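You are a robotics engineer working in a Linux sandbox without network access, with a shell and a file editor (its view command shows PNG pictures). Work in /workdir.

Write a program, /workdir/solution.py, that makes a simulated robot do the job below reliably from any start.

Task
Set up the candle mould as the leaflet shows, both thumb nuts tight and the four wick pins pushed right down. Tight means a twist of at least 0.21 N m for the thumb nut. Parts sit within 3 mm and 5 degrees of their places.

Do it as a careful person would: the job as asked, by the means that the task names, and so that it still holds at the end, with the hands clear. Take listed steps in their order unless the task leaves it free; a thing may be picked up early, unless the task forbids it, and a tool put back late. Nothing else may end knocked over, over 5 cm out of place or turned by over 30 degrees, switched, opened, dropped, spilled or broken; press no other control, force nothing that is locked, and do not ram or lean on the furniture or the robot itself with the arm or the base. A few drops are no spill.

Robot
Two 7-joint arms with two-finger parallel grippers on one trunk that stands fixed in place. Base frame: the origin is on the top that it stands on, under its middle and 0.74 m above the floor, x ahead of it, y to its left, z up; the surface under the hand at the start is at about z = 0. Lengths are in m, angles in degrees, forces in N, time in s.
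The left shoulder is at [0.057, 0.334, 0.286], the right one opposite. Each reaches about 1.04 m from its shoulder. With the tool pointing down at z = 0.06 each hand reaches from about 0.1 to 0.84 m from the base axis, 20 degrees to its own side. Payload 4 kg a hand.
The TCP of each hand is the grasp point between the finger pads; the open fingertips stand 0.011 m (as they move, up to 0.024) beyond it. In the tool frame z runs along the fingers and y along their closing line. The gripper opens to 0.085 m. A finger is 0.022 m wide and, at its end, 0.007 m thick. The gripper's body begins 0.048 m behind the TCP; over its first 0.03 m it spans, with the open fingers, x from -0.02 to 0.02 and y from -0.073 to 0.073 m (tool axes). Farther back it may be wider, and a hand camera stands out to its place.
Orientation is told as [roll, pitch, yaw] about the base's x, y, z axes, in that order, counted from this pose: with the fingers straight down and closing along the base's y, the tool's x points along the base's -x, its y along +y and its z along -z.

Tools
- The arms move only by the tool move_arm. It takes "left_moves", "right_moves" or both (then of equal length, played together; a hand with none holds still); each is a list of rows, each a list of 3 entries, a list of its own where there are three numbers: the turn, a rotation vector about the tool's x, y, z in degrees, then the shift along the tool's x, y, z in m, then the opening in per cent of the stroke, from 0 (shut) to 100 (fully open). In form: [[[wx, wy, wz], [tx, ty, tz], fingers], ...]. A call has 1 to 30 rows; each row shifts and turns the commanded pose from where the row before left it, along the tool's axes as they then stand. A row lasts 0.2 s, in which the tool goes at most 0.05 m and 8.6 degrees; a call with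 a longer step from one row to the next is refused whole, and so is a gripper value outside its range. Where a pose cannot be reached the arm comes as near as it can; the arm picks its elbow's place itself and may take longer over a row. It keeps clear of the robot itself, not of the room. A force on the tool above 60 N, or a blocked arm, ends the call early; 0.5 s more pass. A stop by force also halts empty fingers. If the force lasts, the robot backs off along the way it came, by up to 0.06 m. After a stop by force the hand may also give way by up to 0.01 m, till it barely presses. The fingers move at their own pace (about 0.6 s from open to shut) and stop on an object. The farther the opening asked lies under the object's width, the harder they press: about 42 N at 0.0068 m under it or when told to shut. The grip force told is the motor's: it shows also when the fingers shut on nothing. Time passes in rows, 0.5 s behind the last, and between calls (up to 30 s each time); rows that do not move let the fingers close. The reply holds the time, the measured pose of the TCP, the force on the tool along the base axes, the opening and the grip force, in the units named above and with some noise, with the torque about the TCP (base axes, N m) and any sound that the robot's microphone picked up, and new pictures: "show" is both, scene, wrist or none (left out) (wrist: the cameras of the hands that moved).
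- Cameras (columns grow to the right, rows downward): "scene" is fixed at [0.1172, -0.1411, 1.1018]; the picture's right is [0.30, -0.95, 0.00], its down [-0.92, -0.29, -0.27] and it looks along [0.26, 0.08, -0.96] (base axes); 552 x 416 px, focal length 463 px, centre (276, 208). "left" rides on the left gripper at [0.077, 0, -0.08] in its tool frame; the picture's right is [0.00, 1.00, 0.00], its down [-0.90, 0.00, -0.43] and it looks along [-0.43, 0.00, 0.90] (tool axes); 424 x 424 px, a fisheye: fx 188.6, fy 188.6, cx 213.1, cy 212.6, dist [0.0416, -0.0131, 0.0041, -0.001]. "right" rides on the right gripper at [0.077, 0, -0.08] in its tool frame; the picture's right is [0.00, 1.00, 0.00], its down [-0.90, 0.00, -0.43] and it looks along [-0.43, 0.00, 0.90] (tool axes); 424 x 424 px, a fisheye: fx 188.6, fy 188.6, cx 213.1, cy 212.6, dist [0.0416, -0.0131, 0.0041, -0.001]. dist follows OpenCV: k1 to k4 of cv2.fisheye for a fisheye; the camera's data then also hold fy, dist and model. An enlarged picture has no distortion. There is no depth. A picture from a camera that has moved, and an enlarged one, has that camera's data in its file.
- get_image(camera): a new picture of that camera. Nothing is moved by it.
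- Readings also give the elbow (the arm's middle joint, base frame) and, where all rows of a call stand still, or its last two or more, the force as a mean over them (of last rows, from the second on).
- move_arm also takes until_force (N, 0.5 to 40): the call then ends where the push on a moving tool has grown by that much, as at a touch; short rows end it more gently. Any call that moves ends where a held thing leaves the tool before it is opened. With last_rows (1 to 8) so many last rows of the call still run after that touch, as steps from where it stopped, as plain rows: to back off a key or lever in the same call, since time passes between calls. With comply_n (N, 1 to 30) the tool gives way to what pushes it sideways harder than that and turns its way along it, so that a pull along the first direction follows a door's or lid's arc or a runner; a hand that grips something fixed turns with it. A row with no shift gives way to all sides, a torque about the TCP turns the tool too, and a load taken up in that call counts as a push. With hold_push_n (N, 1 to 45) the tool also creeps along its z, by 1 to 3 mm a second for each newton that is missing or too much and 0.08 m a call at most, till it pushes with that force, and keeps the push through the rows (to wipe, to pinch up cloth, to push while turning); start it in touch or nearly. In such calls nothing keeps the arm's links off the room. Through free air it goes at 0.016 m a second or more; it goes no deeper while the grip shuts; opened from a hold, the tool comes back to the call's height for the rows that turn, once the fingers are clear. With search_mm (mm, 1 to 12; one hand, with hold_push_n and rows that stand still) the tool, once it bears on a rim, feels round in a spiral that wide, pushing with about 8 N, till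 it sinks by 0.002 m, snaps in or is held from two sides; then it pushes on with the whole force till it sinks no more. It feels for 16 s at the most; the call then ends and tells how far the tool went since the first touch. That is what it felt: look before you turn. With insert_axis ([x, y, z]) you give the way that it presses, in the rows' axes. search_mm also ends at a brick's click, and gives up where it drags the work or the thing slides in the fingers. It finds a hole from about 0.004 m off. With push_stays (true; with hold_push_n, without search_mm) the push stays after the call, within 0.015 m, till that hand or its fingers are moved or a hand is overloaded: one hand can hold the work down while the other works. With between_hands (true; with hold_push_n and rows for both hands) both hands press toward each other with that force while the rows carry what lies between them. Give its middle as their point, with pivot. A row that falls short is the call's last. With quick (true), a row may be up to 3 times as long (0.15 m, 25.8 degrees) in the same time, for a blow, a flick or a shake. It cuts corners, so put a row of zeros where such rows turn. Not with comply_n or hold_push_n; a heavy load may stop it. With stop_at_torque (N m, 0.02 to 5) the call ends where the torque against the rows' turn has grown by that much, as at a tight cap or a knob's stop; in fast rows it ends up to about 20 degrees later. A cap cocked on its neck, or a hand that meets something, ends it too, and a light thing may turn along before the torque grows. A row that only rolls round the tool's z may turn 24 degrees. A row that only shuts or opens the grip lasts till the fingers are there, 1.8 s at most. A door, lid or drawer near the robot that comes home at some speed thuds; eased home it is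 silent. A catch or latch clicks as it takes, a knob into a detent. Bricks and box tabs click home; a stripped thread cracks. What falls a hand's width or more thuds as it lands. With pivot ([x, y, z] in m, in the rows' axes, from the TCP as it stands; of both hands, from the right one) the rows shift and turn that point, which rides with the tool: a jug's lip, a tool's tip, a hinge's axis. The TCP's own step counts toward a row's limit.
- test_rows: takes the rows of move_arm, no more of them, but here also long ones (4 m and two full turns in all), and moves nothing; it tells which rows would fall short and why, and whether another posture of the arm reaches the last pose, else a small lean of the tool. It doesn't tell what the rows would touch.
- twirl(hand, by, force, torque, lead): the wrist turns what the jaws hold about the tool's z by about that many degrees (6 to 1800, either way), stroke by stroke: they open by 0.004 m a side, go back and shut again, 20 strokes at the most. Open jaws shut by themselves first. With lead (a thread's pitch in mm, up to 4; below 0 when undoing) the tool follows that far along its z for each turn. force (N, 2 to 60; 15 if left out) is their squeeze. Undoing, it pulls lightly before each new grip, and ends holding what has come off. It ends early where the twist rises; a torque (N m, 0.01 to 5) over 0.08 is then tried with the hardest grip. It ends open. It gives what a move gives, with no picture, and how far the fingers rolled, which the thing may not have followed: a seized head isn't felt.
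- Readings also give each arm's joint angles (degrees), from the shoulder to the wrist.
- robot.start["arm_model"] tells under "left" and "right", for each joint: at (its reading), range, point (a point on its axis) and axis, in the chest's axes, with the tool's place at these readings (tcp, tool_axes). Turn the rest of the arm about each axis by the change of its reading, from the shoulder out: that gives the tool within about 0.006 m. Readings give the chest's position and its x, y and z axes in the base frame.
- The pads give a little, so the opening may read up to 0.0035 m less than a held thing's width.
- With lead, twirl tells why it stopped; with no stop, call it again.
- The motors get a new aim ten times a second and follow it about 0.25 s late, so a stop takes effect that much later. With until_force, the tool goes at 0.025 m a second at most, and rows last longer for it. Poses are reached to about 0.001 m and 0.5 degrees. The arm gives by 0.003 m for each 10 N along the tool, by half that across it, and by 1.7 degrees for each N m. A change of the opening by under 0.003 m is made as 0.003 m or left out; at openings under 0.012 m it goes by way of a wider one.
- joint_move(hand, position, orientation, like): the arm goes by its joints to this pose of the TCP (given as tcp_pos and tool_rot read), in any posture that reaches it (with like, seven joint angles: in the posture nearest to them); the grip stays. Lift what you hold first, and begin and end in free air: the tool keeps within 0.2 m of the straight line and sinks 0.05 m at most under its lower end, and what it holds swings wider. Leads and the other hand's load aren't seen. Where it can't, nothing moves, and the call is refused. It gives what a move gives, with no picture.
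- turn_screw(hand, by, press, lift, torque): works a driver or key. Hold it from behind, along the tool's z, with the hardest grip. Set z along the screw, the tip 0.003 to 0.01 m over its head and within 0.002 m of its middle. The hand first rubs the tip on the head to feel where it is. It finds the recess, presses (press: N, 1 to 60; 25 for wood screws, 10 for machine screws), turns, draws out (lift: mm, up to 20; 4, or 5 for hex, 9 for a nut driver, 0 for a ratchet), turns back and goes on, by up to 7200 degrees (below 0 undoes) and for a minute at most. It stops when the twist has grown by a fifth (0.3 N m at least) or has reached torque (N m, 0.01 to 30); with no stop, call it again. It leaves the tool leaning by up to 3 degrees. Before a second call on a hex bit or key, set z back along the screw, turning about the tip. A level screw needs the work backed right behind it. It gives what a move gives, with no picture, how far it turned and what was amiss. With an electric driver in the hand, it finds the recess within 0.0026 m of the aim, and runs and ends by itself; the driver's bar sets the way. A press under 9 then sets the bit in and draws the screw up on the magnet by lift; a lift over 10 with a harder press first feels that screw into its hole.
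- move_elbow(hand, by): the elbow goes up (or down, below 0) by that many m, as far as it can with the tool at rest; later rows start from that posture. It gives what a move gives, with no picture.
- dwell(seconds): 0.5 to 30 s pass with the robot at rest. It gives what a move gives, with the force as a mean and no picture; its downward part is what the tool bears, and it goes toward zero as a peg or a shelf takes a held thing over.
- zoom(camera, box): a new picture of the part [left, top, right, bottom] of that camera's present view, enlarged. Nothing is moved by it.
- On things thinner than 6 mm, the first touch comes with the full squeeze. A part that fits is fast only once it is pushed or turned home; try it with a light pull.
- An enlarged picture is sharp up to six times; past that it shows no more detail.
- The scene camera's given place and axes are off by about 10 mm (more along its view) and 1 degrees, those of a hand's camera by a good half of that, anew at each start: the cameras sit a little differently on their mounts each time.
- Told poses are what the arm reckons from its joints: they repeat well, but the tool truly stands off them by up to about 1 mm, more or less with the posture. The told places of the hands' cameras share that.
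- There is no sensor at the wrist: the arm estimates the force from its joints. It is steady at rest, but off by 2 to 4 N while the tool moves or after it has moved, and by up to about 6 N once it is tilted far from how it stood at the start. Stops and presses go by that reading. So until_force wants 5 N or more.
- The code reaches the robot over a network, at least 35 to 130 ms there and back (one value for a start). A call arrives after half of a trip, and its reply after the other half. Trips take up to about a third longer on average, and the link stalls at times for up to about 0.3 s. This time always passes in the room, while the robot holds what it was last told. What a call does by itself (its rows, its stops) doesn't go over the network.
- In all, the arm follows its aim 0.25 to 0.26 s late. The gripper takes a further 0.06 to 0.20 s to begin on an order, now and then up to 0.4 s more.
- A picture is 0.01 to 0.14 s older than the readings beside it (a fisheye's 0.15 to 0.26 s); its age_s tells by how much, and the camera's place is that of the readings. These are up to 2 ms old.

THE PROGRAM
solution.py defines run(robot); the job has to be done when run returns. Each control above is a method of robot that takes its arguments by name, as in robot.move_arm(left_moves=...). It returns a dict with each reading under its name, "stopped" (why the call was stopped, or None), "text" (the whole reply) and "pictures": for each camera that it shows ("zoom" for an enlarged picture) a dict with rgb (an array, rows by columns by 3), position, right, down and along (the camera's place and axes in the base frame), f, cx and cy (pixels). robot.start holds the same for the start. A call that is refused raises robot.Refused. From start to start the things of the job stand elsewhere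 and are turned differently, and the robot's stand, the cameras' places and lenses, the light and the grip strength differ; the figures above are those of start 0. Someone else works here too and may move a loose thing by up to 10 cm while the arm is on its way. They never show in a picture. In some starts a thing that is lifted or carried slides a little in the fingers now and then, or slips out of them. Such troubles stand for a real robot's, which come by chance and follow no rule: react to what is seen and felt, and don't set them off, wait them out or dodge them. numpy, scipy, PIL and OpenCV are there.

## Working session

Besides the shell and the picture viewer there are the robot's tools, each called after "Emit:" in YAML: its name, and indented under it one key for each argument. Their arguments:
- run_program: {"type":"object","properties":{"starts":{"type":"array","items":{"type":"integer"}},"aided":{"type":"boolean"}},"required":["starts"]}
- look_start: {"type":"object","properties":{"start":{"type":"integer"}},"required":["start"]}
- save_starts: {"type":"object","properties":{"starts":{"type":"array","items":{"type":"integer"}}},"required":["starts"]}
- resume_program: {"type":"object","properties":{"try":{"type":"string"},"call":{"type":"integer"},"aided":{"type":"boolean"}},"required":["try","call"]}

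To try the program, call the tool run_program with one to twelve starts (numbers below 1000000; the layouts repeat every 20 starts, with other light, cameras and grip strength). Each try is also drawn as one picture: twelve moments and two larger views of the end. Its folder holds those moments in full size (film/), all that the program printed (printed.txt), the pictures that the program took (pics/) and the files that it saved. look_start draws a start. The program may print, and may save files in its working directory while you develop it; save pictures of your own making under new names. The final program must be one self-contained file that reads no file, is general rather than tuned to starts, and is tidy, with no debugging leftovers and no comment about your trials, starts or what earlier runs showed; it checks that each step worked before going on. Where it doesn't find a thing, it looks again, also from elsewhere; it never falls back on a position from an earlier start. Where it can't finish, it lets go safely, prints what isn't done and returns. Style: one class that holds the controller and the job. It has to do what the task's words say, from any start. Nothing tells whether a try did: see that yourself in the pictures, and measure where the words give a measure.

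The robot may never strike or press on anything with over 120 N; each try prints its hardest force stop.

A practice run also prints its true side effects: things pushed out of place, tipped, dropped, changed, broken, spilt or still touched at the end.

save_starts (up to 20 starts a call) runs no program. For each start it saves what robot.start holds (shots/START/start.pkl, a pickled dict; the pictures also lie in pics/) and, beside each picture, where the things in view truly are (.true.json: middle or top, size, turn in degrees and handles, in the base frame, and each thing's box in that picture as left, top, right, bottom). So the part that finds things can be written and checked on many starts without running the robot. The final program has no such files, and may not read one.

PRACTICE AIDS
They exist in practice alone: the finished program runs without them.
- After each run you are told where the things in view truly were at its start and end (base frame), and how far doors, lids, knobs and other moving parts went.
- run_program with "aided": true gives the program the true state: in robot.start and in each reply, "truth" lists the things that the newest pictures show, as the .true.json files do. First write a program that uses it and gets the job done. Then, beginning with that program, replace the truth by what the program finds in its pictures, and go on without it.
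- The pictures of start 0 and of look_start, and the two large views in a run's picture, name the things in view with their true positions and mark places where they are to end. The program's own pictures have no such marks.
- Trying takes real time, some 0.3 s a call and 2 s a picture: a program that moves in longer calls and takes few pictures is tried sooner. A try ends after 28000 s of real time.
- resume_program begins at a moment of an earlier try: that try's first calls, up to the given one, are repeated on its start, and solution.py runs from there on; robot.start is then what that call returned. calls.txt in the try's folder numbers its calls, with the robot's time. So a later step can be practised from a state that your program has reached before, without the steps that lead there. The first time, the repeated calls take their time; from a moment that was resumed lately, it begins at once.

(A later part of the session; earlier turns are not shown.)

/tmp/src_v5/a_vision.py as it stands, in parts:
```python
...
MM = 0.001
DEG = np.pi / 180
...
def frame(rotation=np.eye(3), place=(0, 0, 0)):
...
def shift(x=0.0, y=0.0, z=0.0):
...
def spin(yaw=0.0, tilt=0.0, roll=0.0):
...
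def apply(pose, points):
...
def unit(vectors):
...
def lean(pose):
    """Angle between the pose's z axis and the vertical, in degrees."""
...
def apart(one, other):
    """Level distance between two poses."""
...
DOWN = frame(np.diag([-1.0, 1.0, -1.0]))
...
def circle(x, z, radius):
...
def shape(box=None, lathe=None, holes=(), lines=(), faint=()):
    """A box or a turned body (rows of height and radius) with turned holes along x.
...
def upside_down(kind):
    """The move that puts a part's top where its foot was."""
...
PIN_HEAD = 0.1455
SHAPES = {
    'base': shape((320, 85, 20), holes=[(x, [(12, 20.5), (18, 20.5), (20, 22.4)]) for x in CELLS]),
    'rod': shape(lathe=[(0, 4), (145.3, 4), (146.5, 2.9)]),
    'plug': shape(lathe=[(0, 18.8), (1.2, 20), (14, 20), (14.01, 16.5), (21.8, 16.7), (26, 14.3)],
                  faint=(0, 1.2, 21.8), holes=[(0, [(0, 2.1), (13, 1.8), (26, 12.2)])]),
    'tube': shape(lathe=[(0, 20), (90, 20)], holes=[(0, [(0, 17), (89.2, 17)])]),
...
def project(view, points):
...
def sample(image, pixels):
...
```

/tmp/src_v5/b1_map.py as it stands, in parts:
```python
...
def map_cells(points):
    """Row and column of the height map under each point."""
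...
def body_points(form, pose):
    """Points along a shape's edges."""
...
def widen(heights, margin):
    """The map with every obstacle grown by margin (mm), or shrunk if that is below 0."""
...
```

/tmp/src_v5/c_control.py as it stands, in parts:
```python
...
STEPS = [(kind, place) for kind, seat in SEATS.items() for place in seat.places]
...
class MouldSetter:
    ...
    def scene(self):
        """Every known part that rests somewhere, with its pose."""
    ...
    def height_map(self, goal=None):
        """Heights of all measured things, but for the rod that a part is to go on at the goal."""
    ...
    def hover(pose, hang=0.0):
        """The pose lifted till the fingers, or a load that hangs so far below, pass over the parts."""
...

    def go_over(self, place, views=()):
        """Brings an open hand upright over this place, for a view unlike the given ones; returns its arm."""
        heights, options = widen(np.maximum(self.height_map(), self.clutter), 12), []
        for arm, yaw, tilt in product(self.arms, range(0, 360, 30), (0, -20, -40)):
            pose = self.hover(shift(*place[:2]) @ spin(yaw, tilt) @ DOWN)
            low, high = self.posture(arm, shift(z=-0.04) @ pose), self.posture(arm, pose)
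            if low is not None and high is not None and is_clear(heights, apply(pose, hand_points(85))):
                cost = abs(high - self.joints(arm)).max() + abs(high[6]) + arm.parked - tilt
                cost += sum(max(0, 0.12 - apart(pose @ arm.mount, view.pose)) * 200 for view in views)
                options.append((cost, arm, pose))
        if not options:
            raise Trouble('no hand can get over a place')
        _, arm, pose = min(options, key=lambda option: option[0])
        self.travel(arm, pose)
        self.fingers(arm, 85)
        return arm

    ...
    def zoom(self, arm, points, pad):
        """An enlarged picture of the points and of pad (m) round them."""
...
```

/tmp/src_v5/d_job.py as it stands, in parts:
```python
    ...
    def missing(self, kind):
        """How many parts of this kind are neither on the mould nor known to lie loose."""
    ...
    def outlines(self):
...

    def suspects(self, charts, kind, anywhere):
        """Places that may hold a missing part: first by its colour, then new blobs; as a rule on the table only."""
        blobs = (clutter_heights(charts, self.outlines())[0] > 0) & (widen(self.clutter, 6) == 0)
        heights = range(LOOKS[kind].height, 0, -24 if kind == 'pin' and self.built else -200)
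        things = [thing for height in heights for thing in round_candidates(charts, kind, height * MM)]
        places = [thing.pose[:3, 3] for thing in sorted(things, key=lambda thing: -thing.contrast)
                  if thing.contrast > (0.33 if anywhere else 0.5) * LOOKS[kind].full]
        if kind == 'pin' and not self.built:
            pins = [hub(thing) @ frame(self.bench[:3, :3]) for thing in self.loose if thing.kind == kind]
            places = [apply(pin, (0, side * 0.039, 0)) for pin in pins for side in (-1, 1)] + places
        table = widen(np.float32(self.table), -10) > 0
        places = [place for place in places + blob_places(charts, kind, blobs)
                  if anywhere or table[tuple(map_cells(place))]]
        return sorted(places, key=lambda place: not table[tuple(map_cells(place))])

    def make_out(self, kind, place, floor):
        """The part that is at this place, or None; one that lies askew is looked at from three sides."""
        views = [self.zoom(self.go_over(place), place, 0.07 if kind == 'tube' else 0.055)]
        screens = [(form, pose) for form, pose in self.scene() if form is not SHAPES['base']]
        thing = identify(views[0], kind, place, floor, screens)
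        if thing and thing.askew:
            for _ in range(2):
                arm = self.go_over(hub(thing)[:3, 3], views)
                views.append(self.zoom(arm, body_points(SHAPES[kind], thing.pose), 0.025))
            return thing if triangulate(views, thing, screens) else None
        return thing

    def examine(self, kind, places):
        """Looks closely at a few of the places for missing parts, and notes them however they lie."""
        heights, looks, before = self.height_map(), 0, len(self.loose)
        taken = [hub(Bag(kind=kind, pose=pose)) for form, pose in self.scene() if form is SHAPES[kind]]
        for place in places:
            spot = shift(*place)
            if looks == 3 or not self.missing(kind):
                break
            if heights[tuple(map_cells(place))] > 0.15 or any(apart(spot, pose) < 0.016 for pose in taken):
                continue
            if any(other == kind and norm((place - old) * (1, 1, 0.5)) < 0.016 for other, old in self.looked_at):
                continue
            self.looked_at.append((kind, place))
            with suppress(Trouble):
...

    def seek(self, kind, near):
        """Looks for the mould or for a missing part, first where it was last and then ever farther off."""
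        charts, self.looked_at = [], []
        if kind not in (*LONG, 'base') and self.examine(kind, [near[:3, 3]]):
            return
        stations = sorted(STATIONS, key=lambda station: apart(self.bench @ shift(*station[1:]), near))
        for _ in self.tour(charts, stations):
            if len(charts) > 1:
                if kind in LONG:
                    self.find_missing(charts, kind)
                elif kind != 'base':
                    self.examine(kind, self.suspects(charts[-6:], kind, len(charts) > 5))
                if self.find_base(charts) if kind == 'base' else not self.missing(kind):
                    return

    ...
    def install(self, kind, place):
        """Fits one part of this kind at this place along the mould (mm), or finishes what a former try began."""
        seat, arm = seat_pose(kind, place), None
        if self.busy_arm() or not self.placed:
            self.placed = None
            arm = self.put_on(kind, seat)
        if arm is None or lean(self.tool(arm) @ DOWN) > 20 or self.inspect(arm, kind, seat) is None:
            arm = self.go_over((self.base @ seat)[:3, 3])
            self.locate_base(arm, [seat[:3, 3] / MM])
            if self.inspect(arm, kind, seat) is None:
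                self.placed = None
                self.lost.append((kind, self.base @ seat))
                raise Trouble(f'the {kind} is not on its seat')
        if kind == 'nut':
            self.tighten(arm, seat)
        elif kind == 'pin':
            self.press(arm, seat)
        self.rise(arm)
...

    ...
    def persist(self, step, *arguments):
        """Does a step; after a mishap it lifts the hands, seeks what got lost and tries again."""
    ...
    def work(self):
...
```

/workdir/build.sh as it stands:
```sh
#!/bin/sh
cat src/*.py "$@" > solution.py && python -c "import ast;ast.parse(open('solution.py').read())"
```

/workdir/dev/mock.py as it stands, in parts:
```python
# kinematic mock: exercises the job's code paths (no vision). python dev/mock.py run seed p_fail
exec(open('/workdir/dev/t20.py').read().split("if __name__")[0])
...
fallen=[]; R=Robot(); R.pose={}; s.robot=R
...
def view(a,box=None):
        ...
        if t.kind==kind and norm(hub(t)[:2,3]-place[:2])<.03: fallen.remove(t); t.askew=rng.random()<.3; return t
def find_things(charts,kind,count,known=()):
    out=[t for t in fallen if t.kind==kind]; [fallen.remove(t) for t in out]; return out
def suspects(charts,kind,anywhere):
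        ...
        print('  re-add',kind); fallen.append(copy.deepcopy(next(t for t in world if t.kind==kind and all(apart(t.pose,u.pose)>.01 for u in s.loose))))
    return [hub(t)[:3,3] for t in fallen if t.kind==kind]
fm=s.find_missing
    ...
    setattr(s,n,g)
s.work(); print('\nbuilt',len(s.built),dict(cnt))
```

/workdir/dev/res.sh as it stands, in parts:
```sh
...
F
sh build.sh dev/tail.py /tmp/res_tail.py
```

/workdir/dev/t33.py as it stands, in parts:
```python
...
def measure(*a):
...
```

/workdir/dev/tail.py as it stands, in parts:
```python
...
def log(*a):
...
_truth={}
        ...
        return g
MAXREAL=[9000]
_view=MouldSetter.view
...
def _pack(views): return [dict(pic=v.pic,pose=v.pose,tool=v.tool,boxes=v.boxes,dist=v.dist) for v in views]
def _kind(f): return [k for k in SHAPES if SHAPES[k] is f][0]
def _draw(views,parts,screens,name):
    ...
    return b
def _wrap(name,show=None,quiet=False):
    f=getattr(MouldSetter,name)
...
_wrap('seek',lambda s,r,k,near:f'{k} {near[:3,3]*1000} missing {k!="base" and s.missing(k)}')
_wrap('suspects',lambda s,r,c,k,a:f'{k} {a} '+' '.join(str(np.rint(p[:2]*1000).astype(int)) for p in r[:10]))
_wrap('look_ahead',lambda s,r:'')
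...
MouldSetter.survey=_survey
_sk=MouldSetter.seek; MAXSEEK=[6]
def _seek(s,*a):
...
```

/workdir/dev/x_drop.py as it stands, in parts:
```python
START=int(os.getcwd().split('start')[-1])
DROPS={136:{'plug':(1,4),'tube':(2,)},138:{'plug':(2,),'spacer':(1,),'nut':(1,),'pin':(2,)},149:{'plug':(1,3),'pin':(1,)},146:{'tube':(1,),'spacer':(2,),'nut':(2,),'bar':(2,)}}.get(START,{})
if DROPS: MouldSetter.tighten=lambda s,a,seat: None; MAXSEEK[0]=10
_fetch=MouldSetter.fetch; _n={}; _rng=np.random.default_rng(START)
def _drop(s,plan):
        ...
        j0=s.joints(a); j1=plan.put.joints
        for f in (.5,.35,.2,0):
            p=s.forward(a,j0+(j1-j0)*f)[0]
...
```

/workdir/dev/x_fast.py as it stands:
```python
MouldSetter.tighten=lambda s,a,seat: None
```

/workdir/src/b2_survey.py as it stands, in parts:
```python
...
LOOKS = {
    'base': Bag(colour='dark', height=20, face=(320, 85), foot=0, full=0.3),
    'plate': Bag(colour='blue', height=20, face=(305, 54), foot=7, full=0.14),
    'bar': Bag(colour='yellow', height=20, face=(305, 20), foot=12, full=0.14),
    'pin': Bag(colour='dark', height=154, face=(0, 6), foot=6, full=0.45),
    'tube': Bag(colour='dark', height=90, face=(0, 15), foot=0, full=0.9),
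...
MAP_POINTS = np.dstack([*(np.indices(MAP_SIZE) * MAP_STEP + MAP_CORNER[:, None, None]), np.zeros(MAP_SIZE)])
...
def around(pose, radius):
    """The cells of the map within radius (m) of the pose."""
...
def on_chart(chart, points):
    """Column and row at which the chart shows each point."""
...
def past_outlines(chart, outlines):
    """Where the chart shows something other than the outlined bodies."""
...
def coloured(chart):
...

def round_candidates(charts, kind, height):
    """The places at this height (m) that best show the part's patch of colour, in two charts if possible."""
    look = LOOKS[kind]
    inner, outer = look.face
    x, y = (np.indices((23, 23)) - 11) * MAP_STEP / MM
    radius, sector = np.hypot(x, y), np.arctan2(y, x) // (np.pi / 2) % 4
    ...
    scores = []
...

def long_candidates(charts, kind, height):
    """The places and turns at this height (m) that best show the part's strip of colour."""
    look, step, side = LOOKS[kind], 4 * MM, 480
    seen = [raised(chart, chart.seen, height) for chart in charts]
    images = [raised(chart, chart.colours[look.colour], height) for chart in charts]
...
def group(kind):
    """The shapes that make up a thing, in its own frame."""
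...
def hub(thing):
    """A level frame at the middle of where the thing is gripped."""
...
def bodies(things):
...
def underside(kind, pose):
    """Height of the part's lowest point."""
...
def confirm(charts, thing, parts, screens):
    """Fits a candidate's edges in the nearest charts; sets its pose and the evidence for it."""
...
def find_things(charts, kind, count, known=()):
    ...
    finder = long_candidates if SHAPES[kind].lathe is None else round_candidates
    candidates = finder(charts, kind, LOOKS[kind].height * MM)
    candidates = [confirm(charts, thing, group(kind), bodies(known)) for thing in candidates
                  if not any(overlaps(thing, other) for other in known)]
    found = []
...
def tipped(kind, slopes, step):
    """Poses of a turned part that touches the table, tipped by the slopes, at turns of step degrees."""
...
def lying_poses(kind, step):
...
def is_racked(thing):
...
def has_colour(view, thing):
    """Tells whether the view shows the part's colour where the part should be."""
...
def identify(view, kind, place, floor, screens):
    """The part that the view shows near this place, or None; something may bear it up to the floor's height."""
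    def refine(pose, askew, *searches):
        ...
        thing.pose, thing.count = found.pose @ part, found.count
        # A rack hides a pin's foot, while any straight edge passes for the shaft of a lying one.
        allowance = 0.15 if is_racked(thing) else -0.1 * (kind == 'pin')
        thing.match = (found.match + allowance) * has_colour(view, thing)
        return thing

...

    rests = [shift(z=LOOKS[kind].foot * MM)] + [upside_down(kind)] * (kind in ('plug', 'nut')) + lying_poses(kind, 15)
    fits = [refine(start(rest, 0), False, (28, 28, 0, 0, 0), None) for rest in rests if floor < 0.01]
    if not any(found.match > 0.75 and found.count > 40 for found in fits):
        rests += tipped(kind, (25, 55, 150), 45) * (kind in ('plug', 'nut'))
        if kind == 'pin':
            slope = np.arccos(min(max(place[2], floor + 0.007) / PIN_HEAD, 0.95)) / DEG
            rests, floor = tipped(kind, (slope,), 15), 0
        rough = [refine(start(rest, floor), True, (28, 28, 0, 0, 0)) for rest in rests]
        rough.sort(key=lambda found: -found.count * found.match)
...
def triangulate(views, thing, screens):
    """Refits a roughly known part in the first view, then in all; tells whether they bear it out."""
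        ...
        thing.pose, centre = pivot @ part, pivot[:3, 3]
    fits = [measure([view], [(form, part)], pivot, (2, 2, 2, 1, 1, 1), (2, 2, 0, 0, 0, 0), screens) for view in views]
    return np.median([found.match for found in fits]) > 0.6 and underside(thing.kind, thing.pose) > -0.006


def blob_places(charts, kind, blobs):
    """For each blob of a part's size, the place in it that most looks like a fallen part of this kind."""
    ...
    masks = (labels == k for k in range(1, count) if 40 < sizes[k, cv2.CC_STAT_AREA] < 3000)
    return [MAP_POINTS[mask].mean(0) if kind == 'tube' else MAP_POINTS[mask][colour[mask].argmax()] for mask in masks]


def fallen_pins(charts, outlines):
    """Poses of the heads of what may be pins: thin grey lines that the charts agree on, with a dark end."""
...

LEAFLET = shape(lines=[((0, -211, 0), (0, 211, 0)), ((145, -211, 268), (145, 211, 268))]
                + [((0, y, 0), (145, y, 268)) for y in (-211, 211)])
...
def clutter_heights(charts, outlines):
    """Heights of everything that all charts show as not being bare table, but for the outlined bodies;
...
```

```bash
cd /workdir && python - <<'E'
def sub(s,a,b):
    assert s.count(a)==1,(s.count(a),a); return s.replace(a,b)
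p='src/b2_survey.py'; s=open(p).read()
s=sub(s,'''def round_candidates(charts, kind, height):
    """The places at this height (m) that best show the part's patch of colour, in two charts if possible."""
    look = LOOKS[kind]
    inner, outer = look.face
''','''def round_candidates(charts, kind):
    """The places that best show the part's patch of colour, in two charts if possible."""
    look = LOOKS[kind]
    (inner, outer), height = look.face, look.height * MM
''')
s=sub(s,'''def long_candidates(charts, kind, height):
    """The places and turns at this height (m) that best show the part's strip of colour."""
    look, step, side = LOOKS[kind], 4 * MM, 480
''','''def long_candidates(charts, kind):
    """The places and turns that best show the part's strip of colour."""
    look, height, step, side = LOOKS[kind], LOOKS[kind].height * MM, 4 * MM, 480
''')
s=sub(s,'''    candidates = finder(charts, kind, LOOKS[kind].height * MM)
    candidates = [confirm(charts, thing, group(kind), bodies(known)) for thing in candidates
''','''    candidates = [confirm(charts, thing, group(kind), bodies(known)) for thing in finder(charts, kind)
''')
s=sub(s,'''        # A rack hides a pin's foot, while any straight edge passes for the shaft of a lying one.
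        allowance = 0.15 if is_racked(thing) else -0.1 * (kind == 'pin')
        thing.match = (found.match + allowance) * has_colour(view, thing)
''','''        # A rack hides a pin's foot.
        thing.match = (found.match + 0.15 * is_racked(thing)) * has_colour(view, thing)
''')
s=sub(s,'''    rests = [shift(z=LOOKS[kind].foot * MM)] + [upside_down(kind)] * (kind in ('plug', 'nut')) + lying_poses(kind, 15)
''','''    rests = [shift(z=LOOKS[kind].foot * MM)] + [upside_down(kind)] * (kind in ('plug', 'nut'))
    rests += lying_poses(kind, 15) * (kind != 'pin')
''')
s=sub(s,'''    if not any(found.match > 0.75 and found.count > 40 for found in fits):
''','''    if kind != 'pin' and not any(found.match > 0.75 and found.count > 40 for found in fits):
''')
s=sub(s,'''        if kind == 'pin':
            slope = np.arccos(min(max(place[2], floor + 0.007) / PIN_HEAD, 0.95)) / DEG
            rests, floor = tipped(kind, (slope,), 15), 0
''','')
s=sub(s,'''    fits = [measure([view], [(form, part)], pivot, (2, 2, 2, 1, 1, 1), (2, 2, 0, 0, 0, 0), screens) for view in views]
    return np.median([found.match for found in fits]) > 0.6 and underside(thing.kind, thing.pose) > -0.006
''','''    fits = [measure([view], [(form, part)], pivot, (2, 2, 2, 1, 1, 1), (2, 2, 0, 0, 0, 0), screens) for view in views]
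    agree = sum(found.match > 0.5 and found.count > 25 and has_colour(view, thing) for view, found in zip(views, fits))
    return agree > 1 and underside(thing.kind, thing.pose) > -0.006
''')
s=sub(s,'''    return [MAP_POINTS[mask].mean(0) if kind == 'tube' else MAP_POINTS[mask][colour[mask].argmax()] for mask in masks]
''','''    return [shift(*(MAP_POINTS[mask].mean(0) if kind == 'tube' else MAP_POINTS[mask][colour[mask].argmax()]))
            for mask in masks]
''')
old=s[s.index("def fallen_pins"):s.index("LEAFLET = shape(")]
new='''def thin_lines(charts, outlines):
    """The ends of thin grey lines that the charts agree on, and how well they do."""
    masks = []
    for chart in charts:
        grey = past_outlines(chart, outlines) & (cv2.dilate(np.uint8(coloured(chart)), np.ones((5, 5))) == 0)
        light = np.float32(chart.colours['light'])
        masks.append(np.uint8(grey & (abs(light - cv2.medianBlur(light, 5)) > 0.035)))
    fields = [cv2.GaussianBlur(np.float32(mask), (0, 0), 1) for mask in masks]
    heights = np.array(list(product(np.arange(0.002, 0.18, 0.005), repeat=2)))[..., None]
    for chart, mask in zip(charts, masks):
        strokes = cv2.HoughLinesP(mask, 1, DEG, 20, None, 24, 3)
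        for stroke in () if strokes is None else strokes.reshape(-1, 2, 2):
            ends = MAP_POINTS[stroke[:, 1], stroke[:, 0]]
            ends = ends + (chart.eye - ends) * heights / chart.eye[2]
            points = np.linspace(ends[:, 0], ends[:, 1], 24)
            shown = [sample(field, on_chart(other, points)).mean(0) for other, field in zip(charts, fields)]
            support = (np.sum(shown, axis=0) - np.max(shown, axis=0)) * (norm(ends[:, 0] - ends[:, 1], axis=1) < 0.15)
            if support.max() > 0.15:
                yield *ends[support.argmax()], support.max()


def fallen_pins(charts, outlines):
    """Poses of the heads of what may be pins: thin lines with a dark end, the likeliest first."""
    darks, found = [np.float32(chart.colours['dark'].clip(0, 1)) for chart in charts], []
    for one, other, support in thin_lines(charts, outlines):
        for foot, way in ((one, unit(other - one)), (other, unit(one - other))):
            path = foot + np.outer(np.arange(norm(other - one) - 0.015, 0.165, 0.002), way)
            shown = [sample(dark, on_chart(chart, path)) for chart, dark in zip(charts, darks)]
            darkness = np.mean(np.minimum(np.array(shown)[:, :-5], np.array(shown)[:, 5:]), axis=0)
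            pose = shift(*path[darkness.argmax() + 2]) @ spin(np.arctan2(way[1], way[0]) / DEG, np.arccos(way[2]) / DEG)
            if darkness.max() > 0.25 and pose[2, 3] > -0.01:
                found.append((support * darkness.max(), pose))
    poses = [pose for _, pose in sorted(found, key=lambda pair: -pair[0])]
    return [pose for k, pose in enumerate(poses) if all(apart(pose, other) > 0.012 for other in poses[:k])]


'''
s=s.replace(old,new)
open(p,'w').write(s)

p='src/d_job.py'; s=open(p).read()
old=s[s.index("    def suspects("):s.index("    def seek(")]
new='''    def suspects(self, charts, kind, anywhere):
        """Spots that may hold a missing part, told by its shape or colour or as new; as a rule on the table only."""
        least = (0.33 if anywhere else 0.5) * LOOKS[kind].full
        spots = [thing.pose for thing in round_candidates(charts, kind) if thing.contrast > least]
        if kind != 'pin':
            blobs = (clutter_heights(charts, self.outlines())[0] > 0) & (widen(self.clutter, 6) == 0)
            spots += blob_places(charts, kind, blobs)
        elif self.built:
            spots = fallen_pins(charts, self.outlines()) + spots
        else:
            pins = [hub(thing) @ frame(self.bench[:3, :3]) for thing in self.loose if thing.kind == kind]
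            spots = [pin @ shift(y=side * 0.039) for pin in pins for side in (-1, 1)] + spots
        table = widen(np.float32(self.table), -20)
        inside = [bool(table[tuple(map_cells(spot[:3, 3]))]) for spot in spots]
        return [spot for wanted in (True, False)[:1 + anywhere] for spot, on in zip(spots, inside) if on == wanted]

    def make_out(self, kind, spot, floor):
        """The part that is at this spot, or None; one that lies askew is looked at from three sides."""
        screens = [(form, pose) for form, pose in self.scene() if form is not SHAPES['base']]
        if lean(spot) > 1:
            views, thing = [], Bag(kind=kind, pose=spot @ shift(z=-PIN_HEAD), askew=True)
        else:
            views = [self.zoom(self.go_over(spot), spot[:3, 3], 0.07 if kind == 'tube' else 0.055)]
            thing = identify(views[0], kind, spot[:3, 3], floor, screens)
        if thing and thing.askew:
            points = body_points(SHAPES[kind], thing.pose)
            while len(views) < 3:
                views.append(self.zoom(self.go_over(shift(*points.mean(0)), views), points, 0.025))
            return thing if triangulate(views, thing, screens) else None
        return thing

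    def examine(self, kind, spots):
        """Looks closely at a few of the spots for missing parts, and notes them however they lie."""
        heights, looks, before = self.height_map(), 0, len(self.loose)
        taken = [hub(Bag(kind=kind, pose=pose)) for form, pose in self.scene() if form is SHAPES[kind]]
        for spot in spots:
            if looks == 3 or not self.missing(kind):
                break
            tried = taken + [old for other, old in self.looked_at if other == kind]
            if heights[tuple(map_cells(spot[:3, 3]))] > 0.18 or any(apart(spot, pose) < 0.016 for pose in tried):
                continue
            self.looked_at.append((kind, spot))
            with suppress(Trouble):
                thing = self.make_out(kind, spot, np.median(heights[around(spot, 0.012)]))
                looks += 1
                if thing and all(norm((hub(thing) - pose)[:3, 3]) > 0.011 for pose in taken):
                    self.loose.append(thing)
                    taken.append(hub(thing))
                    self.clutter[around(hub(thing), 0.025)] = 0
        return len(self.loose) > before

'''
s=s.replace(old,new)
s=sub(s,"self.examine(kind, [near[:3, 3]])","self.examine(kind, [shift(*near[:3, 3])])")
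s=sub(s,"arm = self.go_over((self.base @ seat)[:3, 3])","arm = self.go_over(self.base @ seat)")
open(p,'w').write(s)
p='src/c_control.py'; s=open(p).read()
s=sub(s,'''    def go_over(self, place, views=()):
        """Brings an open hand upright over this place,''','''    def go_over(self, spot, views=()):
        """Brings an open hand upright over this spot,''')
s=sub(s,"pose = self.hover(shift(*place[:2]) @ spin(yaw, tilt) @ DOWN)","pose = self.hover(shift(*spot[:2, 3]) @ spin(yaw, tilt) @ DOWN)")
open(p,'w').write(s)
E
grep -n "go_over" src/*.py; python dev/t32.py
```

```text
src/c_control.py:361:    def go_over(self, spot, views=()):
src/d_job.py:199:            views = [self.zoom(self.go_over(spot), spot[:3, 3], 0.07 if kind == 'tube' else 0.055)]
src/d_job.py:204:                views.append(self.zoom(self.go_over(shift(*points.mean(0)), views), points, 0.025))
src/d_job.py:629:            arm = self.go_over(self.base @ seat)
019_start149 (431, 285, 7)
2 12 1s [-49 -93  56]70/84 [ -58 -190   21]110/-96 [ -64 -212    2]90/90 [ -64 -238    2]90/-90 [415 290  23]84/134 [ -40 -205   50]133/147 [-45 -78  48]98/96
3 48 1s [ -62 -134   26]147/170 [ -22 -141   88]33/-10 [415 286  23]82/136 [ -64 -252    2]90/-90 [ -64 -162    2]90/90 [-120 -240   -5]126/-133 [ 11  -8 113]64/63
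4 62 2s [425 291   2]90/131 [732  31  11]100/82 [712  49  37]90/90 [ -62 -134   26]147/170 [ -22 -141   88]33/-10 [ -64 -252    2]90/-90 [ -64 -162    2]90/90
5 117 3s [ -64 -162    2]90/90 [ -64 -240    2]90/-90 [425 291   2]90/131 [712 105  37]90/90 [ -62 -134   26]147/170 [741  24   1]102/80 [ -22 -141   88]33/-10
6 130 4s [ -64 -162    2]90/90 [ -64 -240    2]90/-90 [ -48 -120   52]65/80 [ -62 -208   11]115/-100 [425 291   2]90/131 [-124   44   13]146/-138 [-50 111 163]34/42
019_start138 (396, -5, 29)
2 0 0s 
3 24 1s [393  22  15]108/105 [394   6  23]102/108 [ 733 -155   12]90/90 [377  25  32]90/114 [396  -8  25]94/110 [ 461 -173   36]95/-66 [ 733 -274   12]90/-90
4 84 2s [376  19  42]90/114 [394   6  25]99/108 [ 739 -157    2]95/87 [397  -9  24]103/107 [ -34 -299  166]45/60 [-106 -204    3]101/-176 [ -69 -360   95]135/-120
5 97 3s [384  27   4]108/109 [389  12  42]90/110 [396  -9  27]90/111 [ 739 -157    2]95/87 [ -34 -299  166]45/60 [ -69 -360   95]135/-120 [-106 -204    3]101/-176
6 138 4s [389  12  42]90/110 [382  34   1]108/109 [406 -47  42]90/114 [ -58 -127   17]97/94 [-91 -93 194]78/80 [-117 -235  164]102/-100 [ -49 -269   34]83/-86
```

```bash
cd /workdir && python - <<'E'
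def sub(s,a,b):
    assert s.count(a)==1,(s.count(a),a); return s.replace(a,b)
p='src/d_job.py'; s=open(p).read()
s=sub(s,'''            if heights[tuple(map_cells(spot[:3, 3]))] > 0.18 or any(apart(spot, pose) < 0.016 for pose in tried):
''','''            buried = heights[tuple(map_cells(spot[:3, 3]))] > (0.18 if kind == 'pin' else 0.15)
            if buried or any(apart(spot, pose) < 0.016 for pose in tried):
''')
open(p,'w').write(s)
p='dev/tail.py'; s=open(p).read()
s=sub(s,"' '.join(str(np.rint(p[:2]*1000).astype(int)) for p in r[:10])","' '.join(str(np.rint(p[:3,3]*1000).astype(int))+f'{lean(p):.0f}' for p in r[:10])")
s=sub(s,"def _wrap(name","""_tri=triangulate
def triangulate(views,thing,screens):
    p0=thing.pose.copy(); _truth['drawn']=views[0].n; ok=_tri(views,thing,screens)
    log(f'    triangulate {thing.kind} #{views[0].n} {ok} {hub(thing)[:3,3]*1000} lean {lean(thing.pose):.0f}')
    _draw(views,[(SHAPES[thing.kind],thing.pose)],screens,f't{views[0].n:04d}.jpg')
    pickle.dump((_pack(views),thing.kind,p0,[(_kind(f),p) for f,p in screens],_truth.get('last')),open(f't{views[0].n:04d}.pkl','wb')); return ok
_ps=pin_swing
def pin_swing(view,head):
    r=_ps(view,head); log(f'    pin_swing #{view.n} {r:.1f}')
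    im=view.rgb[:,:,::-1].copy(); cv2.circle(im,tuple(int(x) for x in project(view,apply(head@spin(0,r),(0,0,-PIN_HEAD)))),6,(0,0,255),1); cv2.imwrite(f'p{view.n:04d}.jpg',im)
    return r
def _wrap(name""")
s=sub(s,"MAXSEEK=[6]","MAXSEEK=[14]")
s=sub(s,"MAXREAL=[9000]","MAXREAL=[7500]")
open(p,'w').write(s)
p='dev/mock.py'; s=open(p).read()
s=sub(s,"return [hub(t)[:3,3] for t in fallen if t.kind==kind]","return [t.pose@shift(z=PIN_HEAD) if kind=='pin' and lean(t.pose)>5 else hub(t) for t in fallen if t.kind==kind]")
s=sub(s,"def find_things(","""_tr=triangulate
def has_colour(v,t): return True
def triangulate(views,thing,screens):
    _tr(views,thing,screens); [fallen.remove(t) for t in list(fallen) if t.kind==thing.kind]; return True
def find_things(""")
open(p,'w').write(s)
p='dev/x_drop.py'; s=open(p).read()
s=s.replace(s.split('\n')[1],"DROPS={136:{'plate':(1,),'pin':(1,4)},138:{'nut':(1,),'pin':(2,5)},149:{'pin':(1,4,7)},146:{'spacer':(2,),'bar':(1,),'pin':(1,)}}.get(START,{})")
s=sub(s,"; MAXSEEK[0]=10","")
s=sub(s,"for f in (.5,.35,.2,0):","for f in (_rng.uniform(.05,.9),) if k=='pin' else (.5,.35,.2,0):")
open(p,'w').write(s)
E
cat > /tmp/mk.py <<'E'
src=open('/workdir/dev/mock.py').read()
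src=src.replace("s.work(); print","s.built=STEPS[:14]; s.loose=[t for t in s.loose if t.kind=='pin']; STEPS_=STEPS[14:]\nfor k,x in STEPS_: s.persist(s.install,k,x)\nprint")
exec(src)
E
(timeout 400 python /tmp/mk.py 019_start132 3 0.4 > /tmp/m1.txt 2>&1 &); timeout 400 python /tmp/mk.py 019_start138 2 0.4 2>&1 | tail -30; tail -30 /tmp/m1.txt
```

```text
 r0  
!! ('pin', -90) the pin is not where it was
  re-add pin
 l1   r2   r0  
!! ('pin', 30) the pin is not where it was
  re-add pin
 r2  
!! ('pin', 90) no pin is to be seen
 r0  
built 18 {'locate': 11, 'identify': 5, 'look_in_hand': 28, 'locate_base': 4, 'inspect': 4}
 r0  
!! ('pin', -90) the pin is not where it was
  re-add pin
 r1   r0   r1  SLIP pin [ 308.3 -345. ] 87.80014763525337

!! ('pin', 30) the pin has slipped out
 r0  
built 18 {'locate': 9, 'identify': 3, 'look_in_hand': 12, 'locate_base': 4, 'inspect': 4, 'triangulate': 7}
```

```bash
cd /workdir && sh build.sh dev/tail.py dev/x_drop.py dev/x_fast.py && cp -r src /tmp/src_v6
```

```text
(no output)
```

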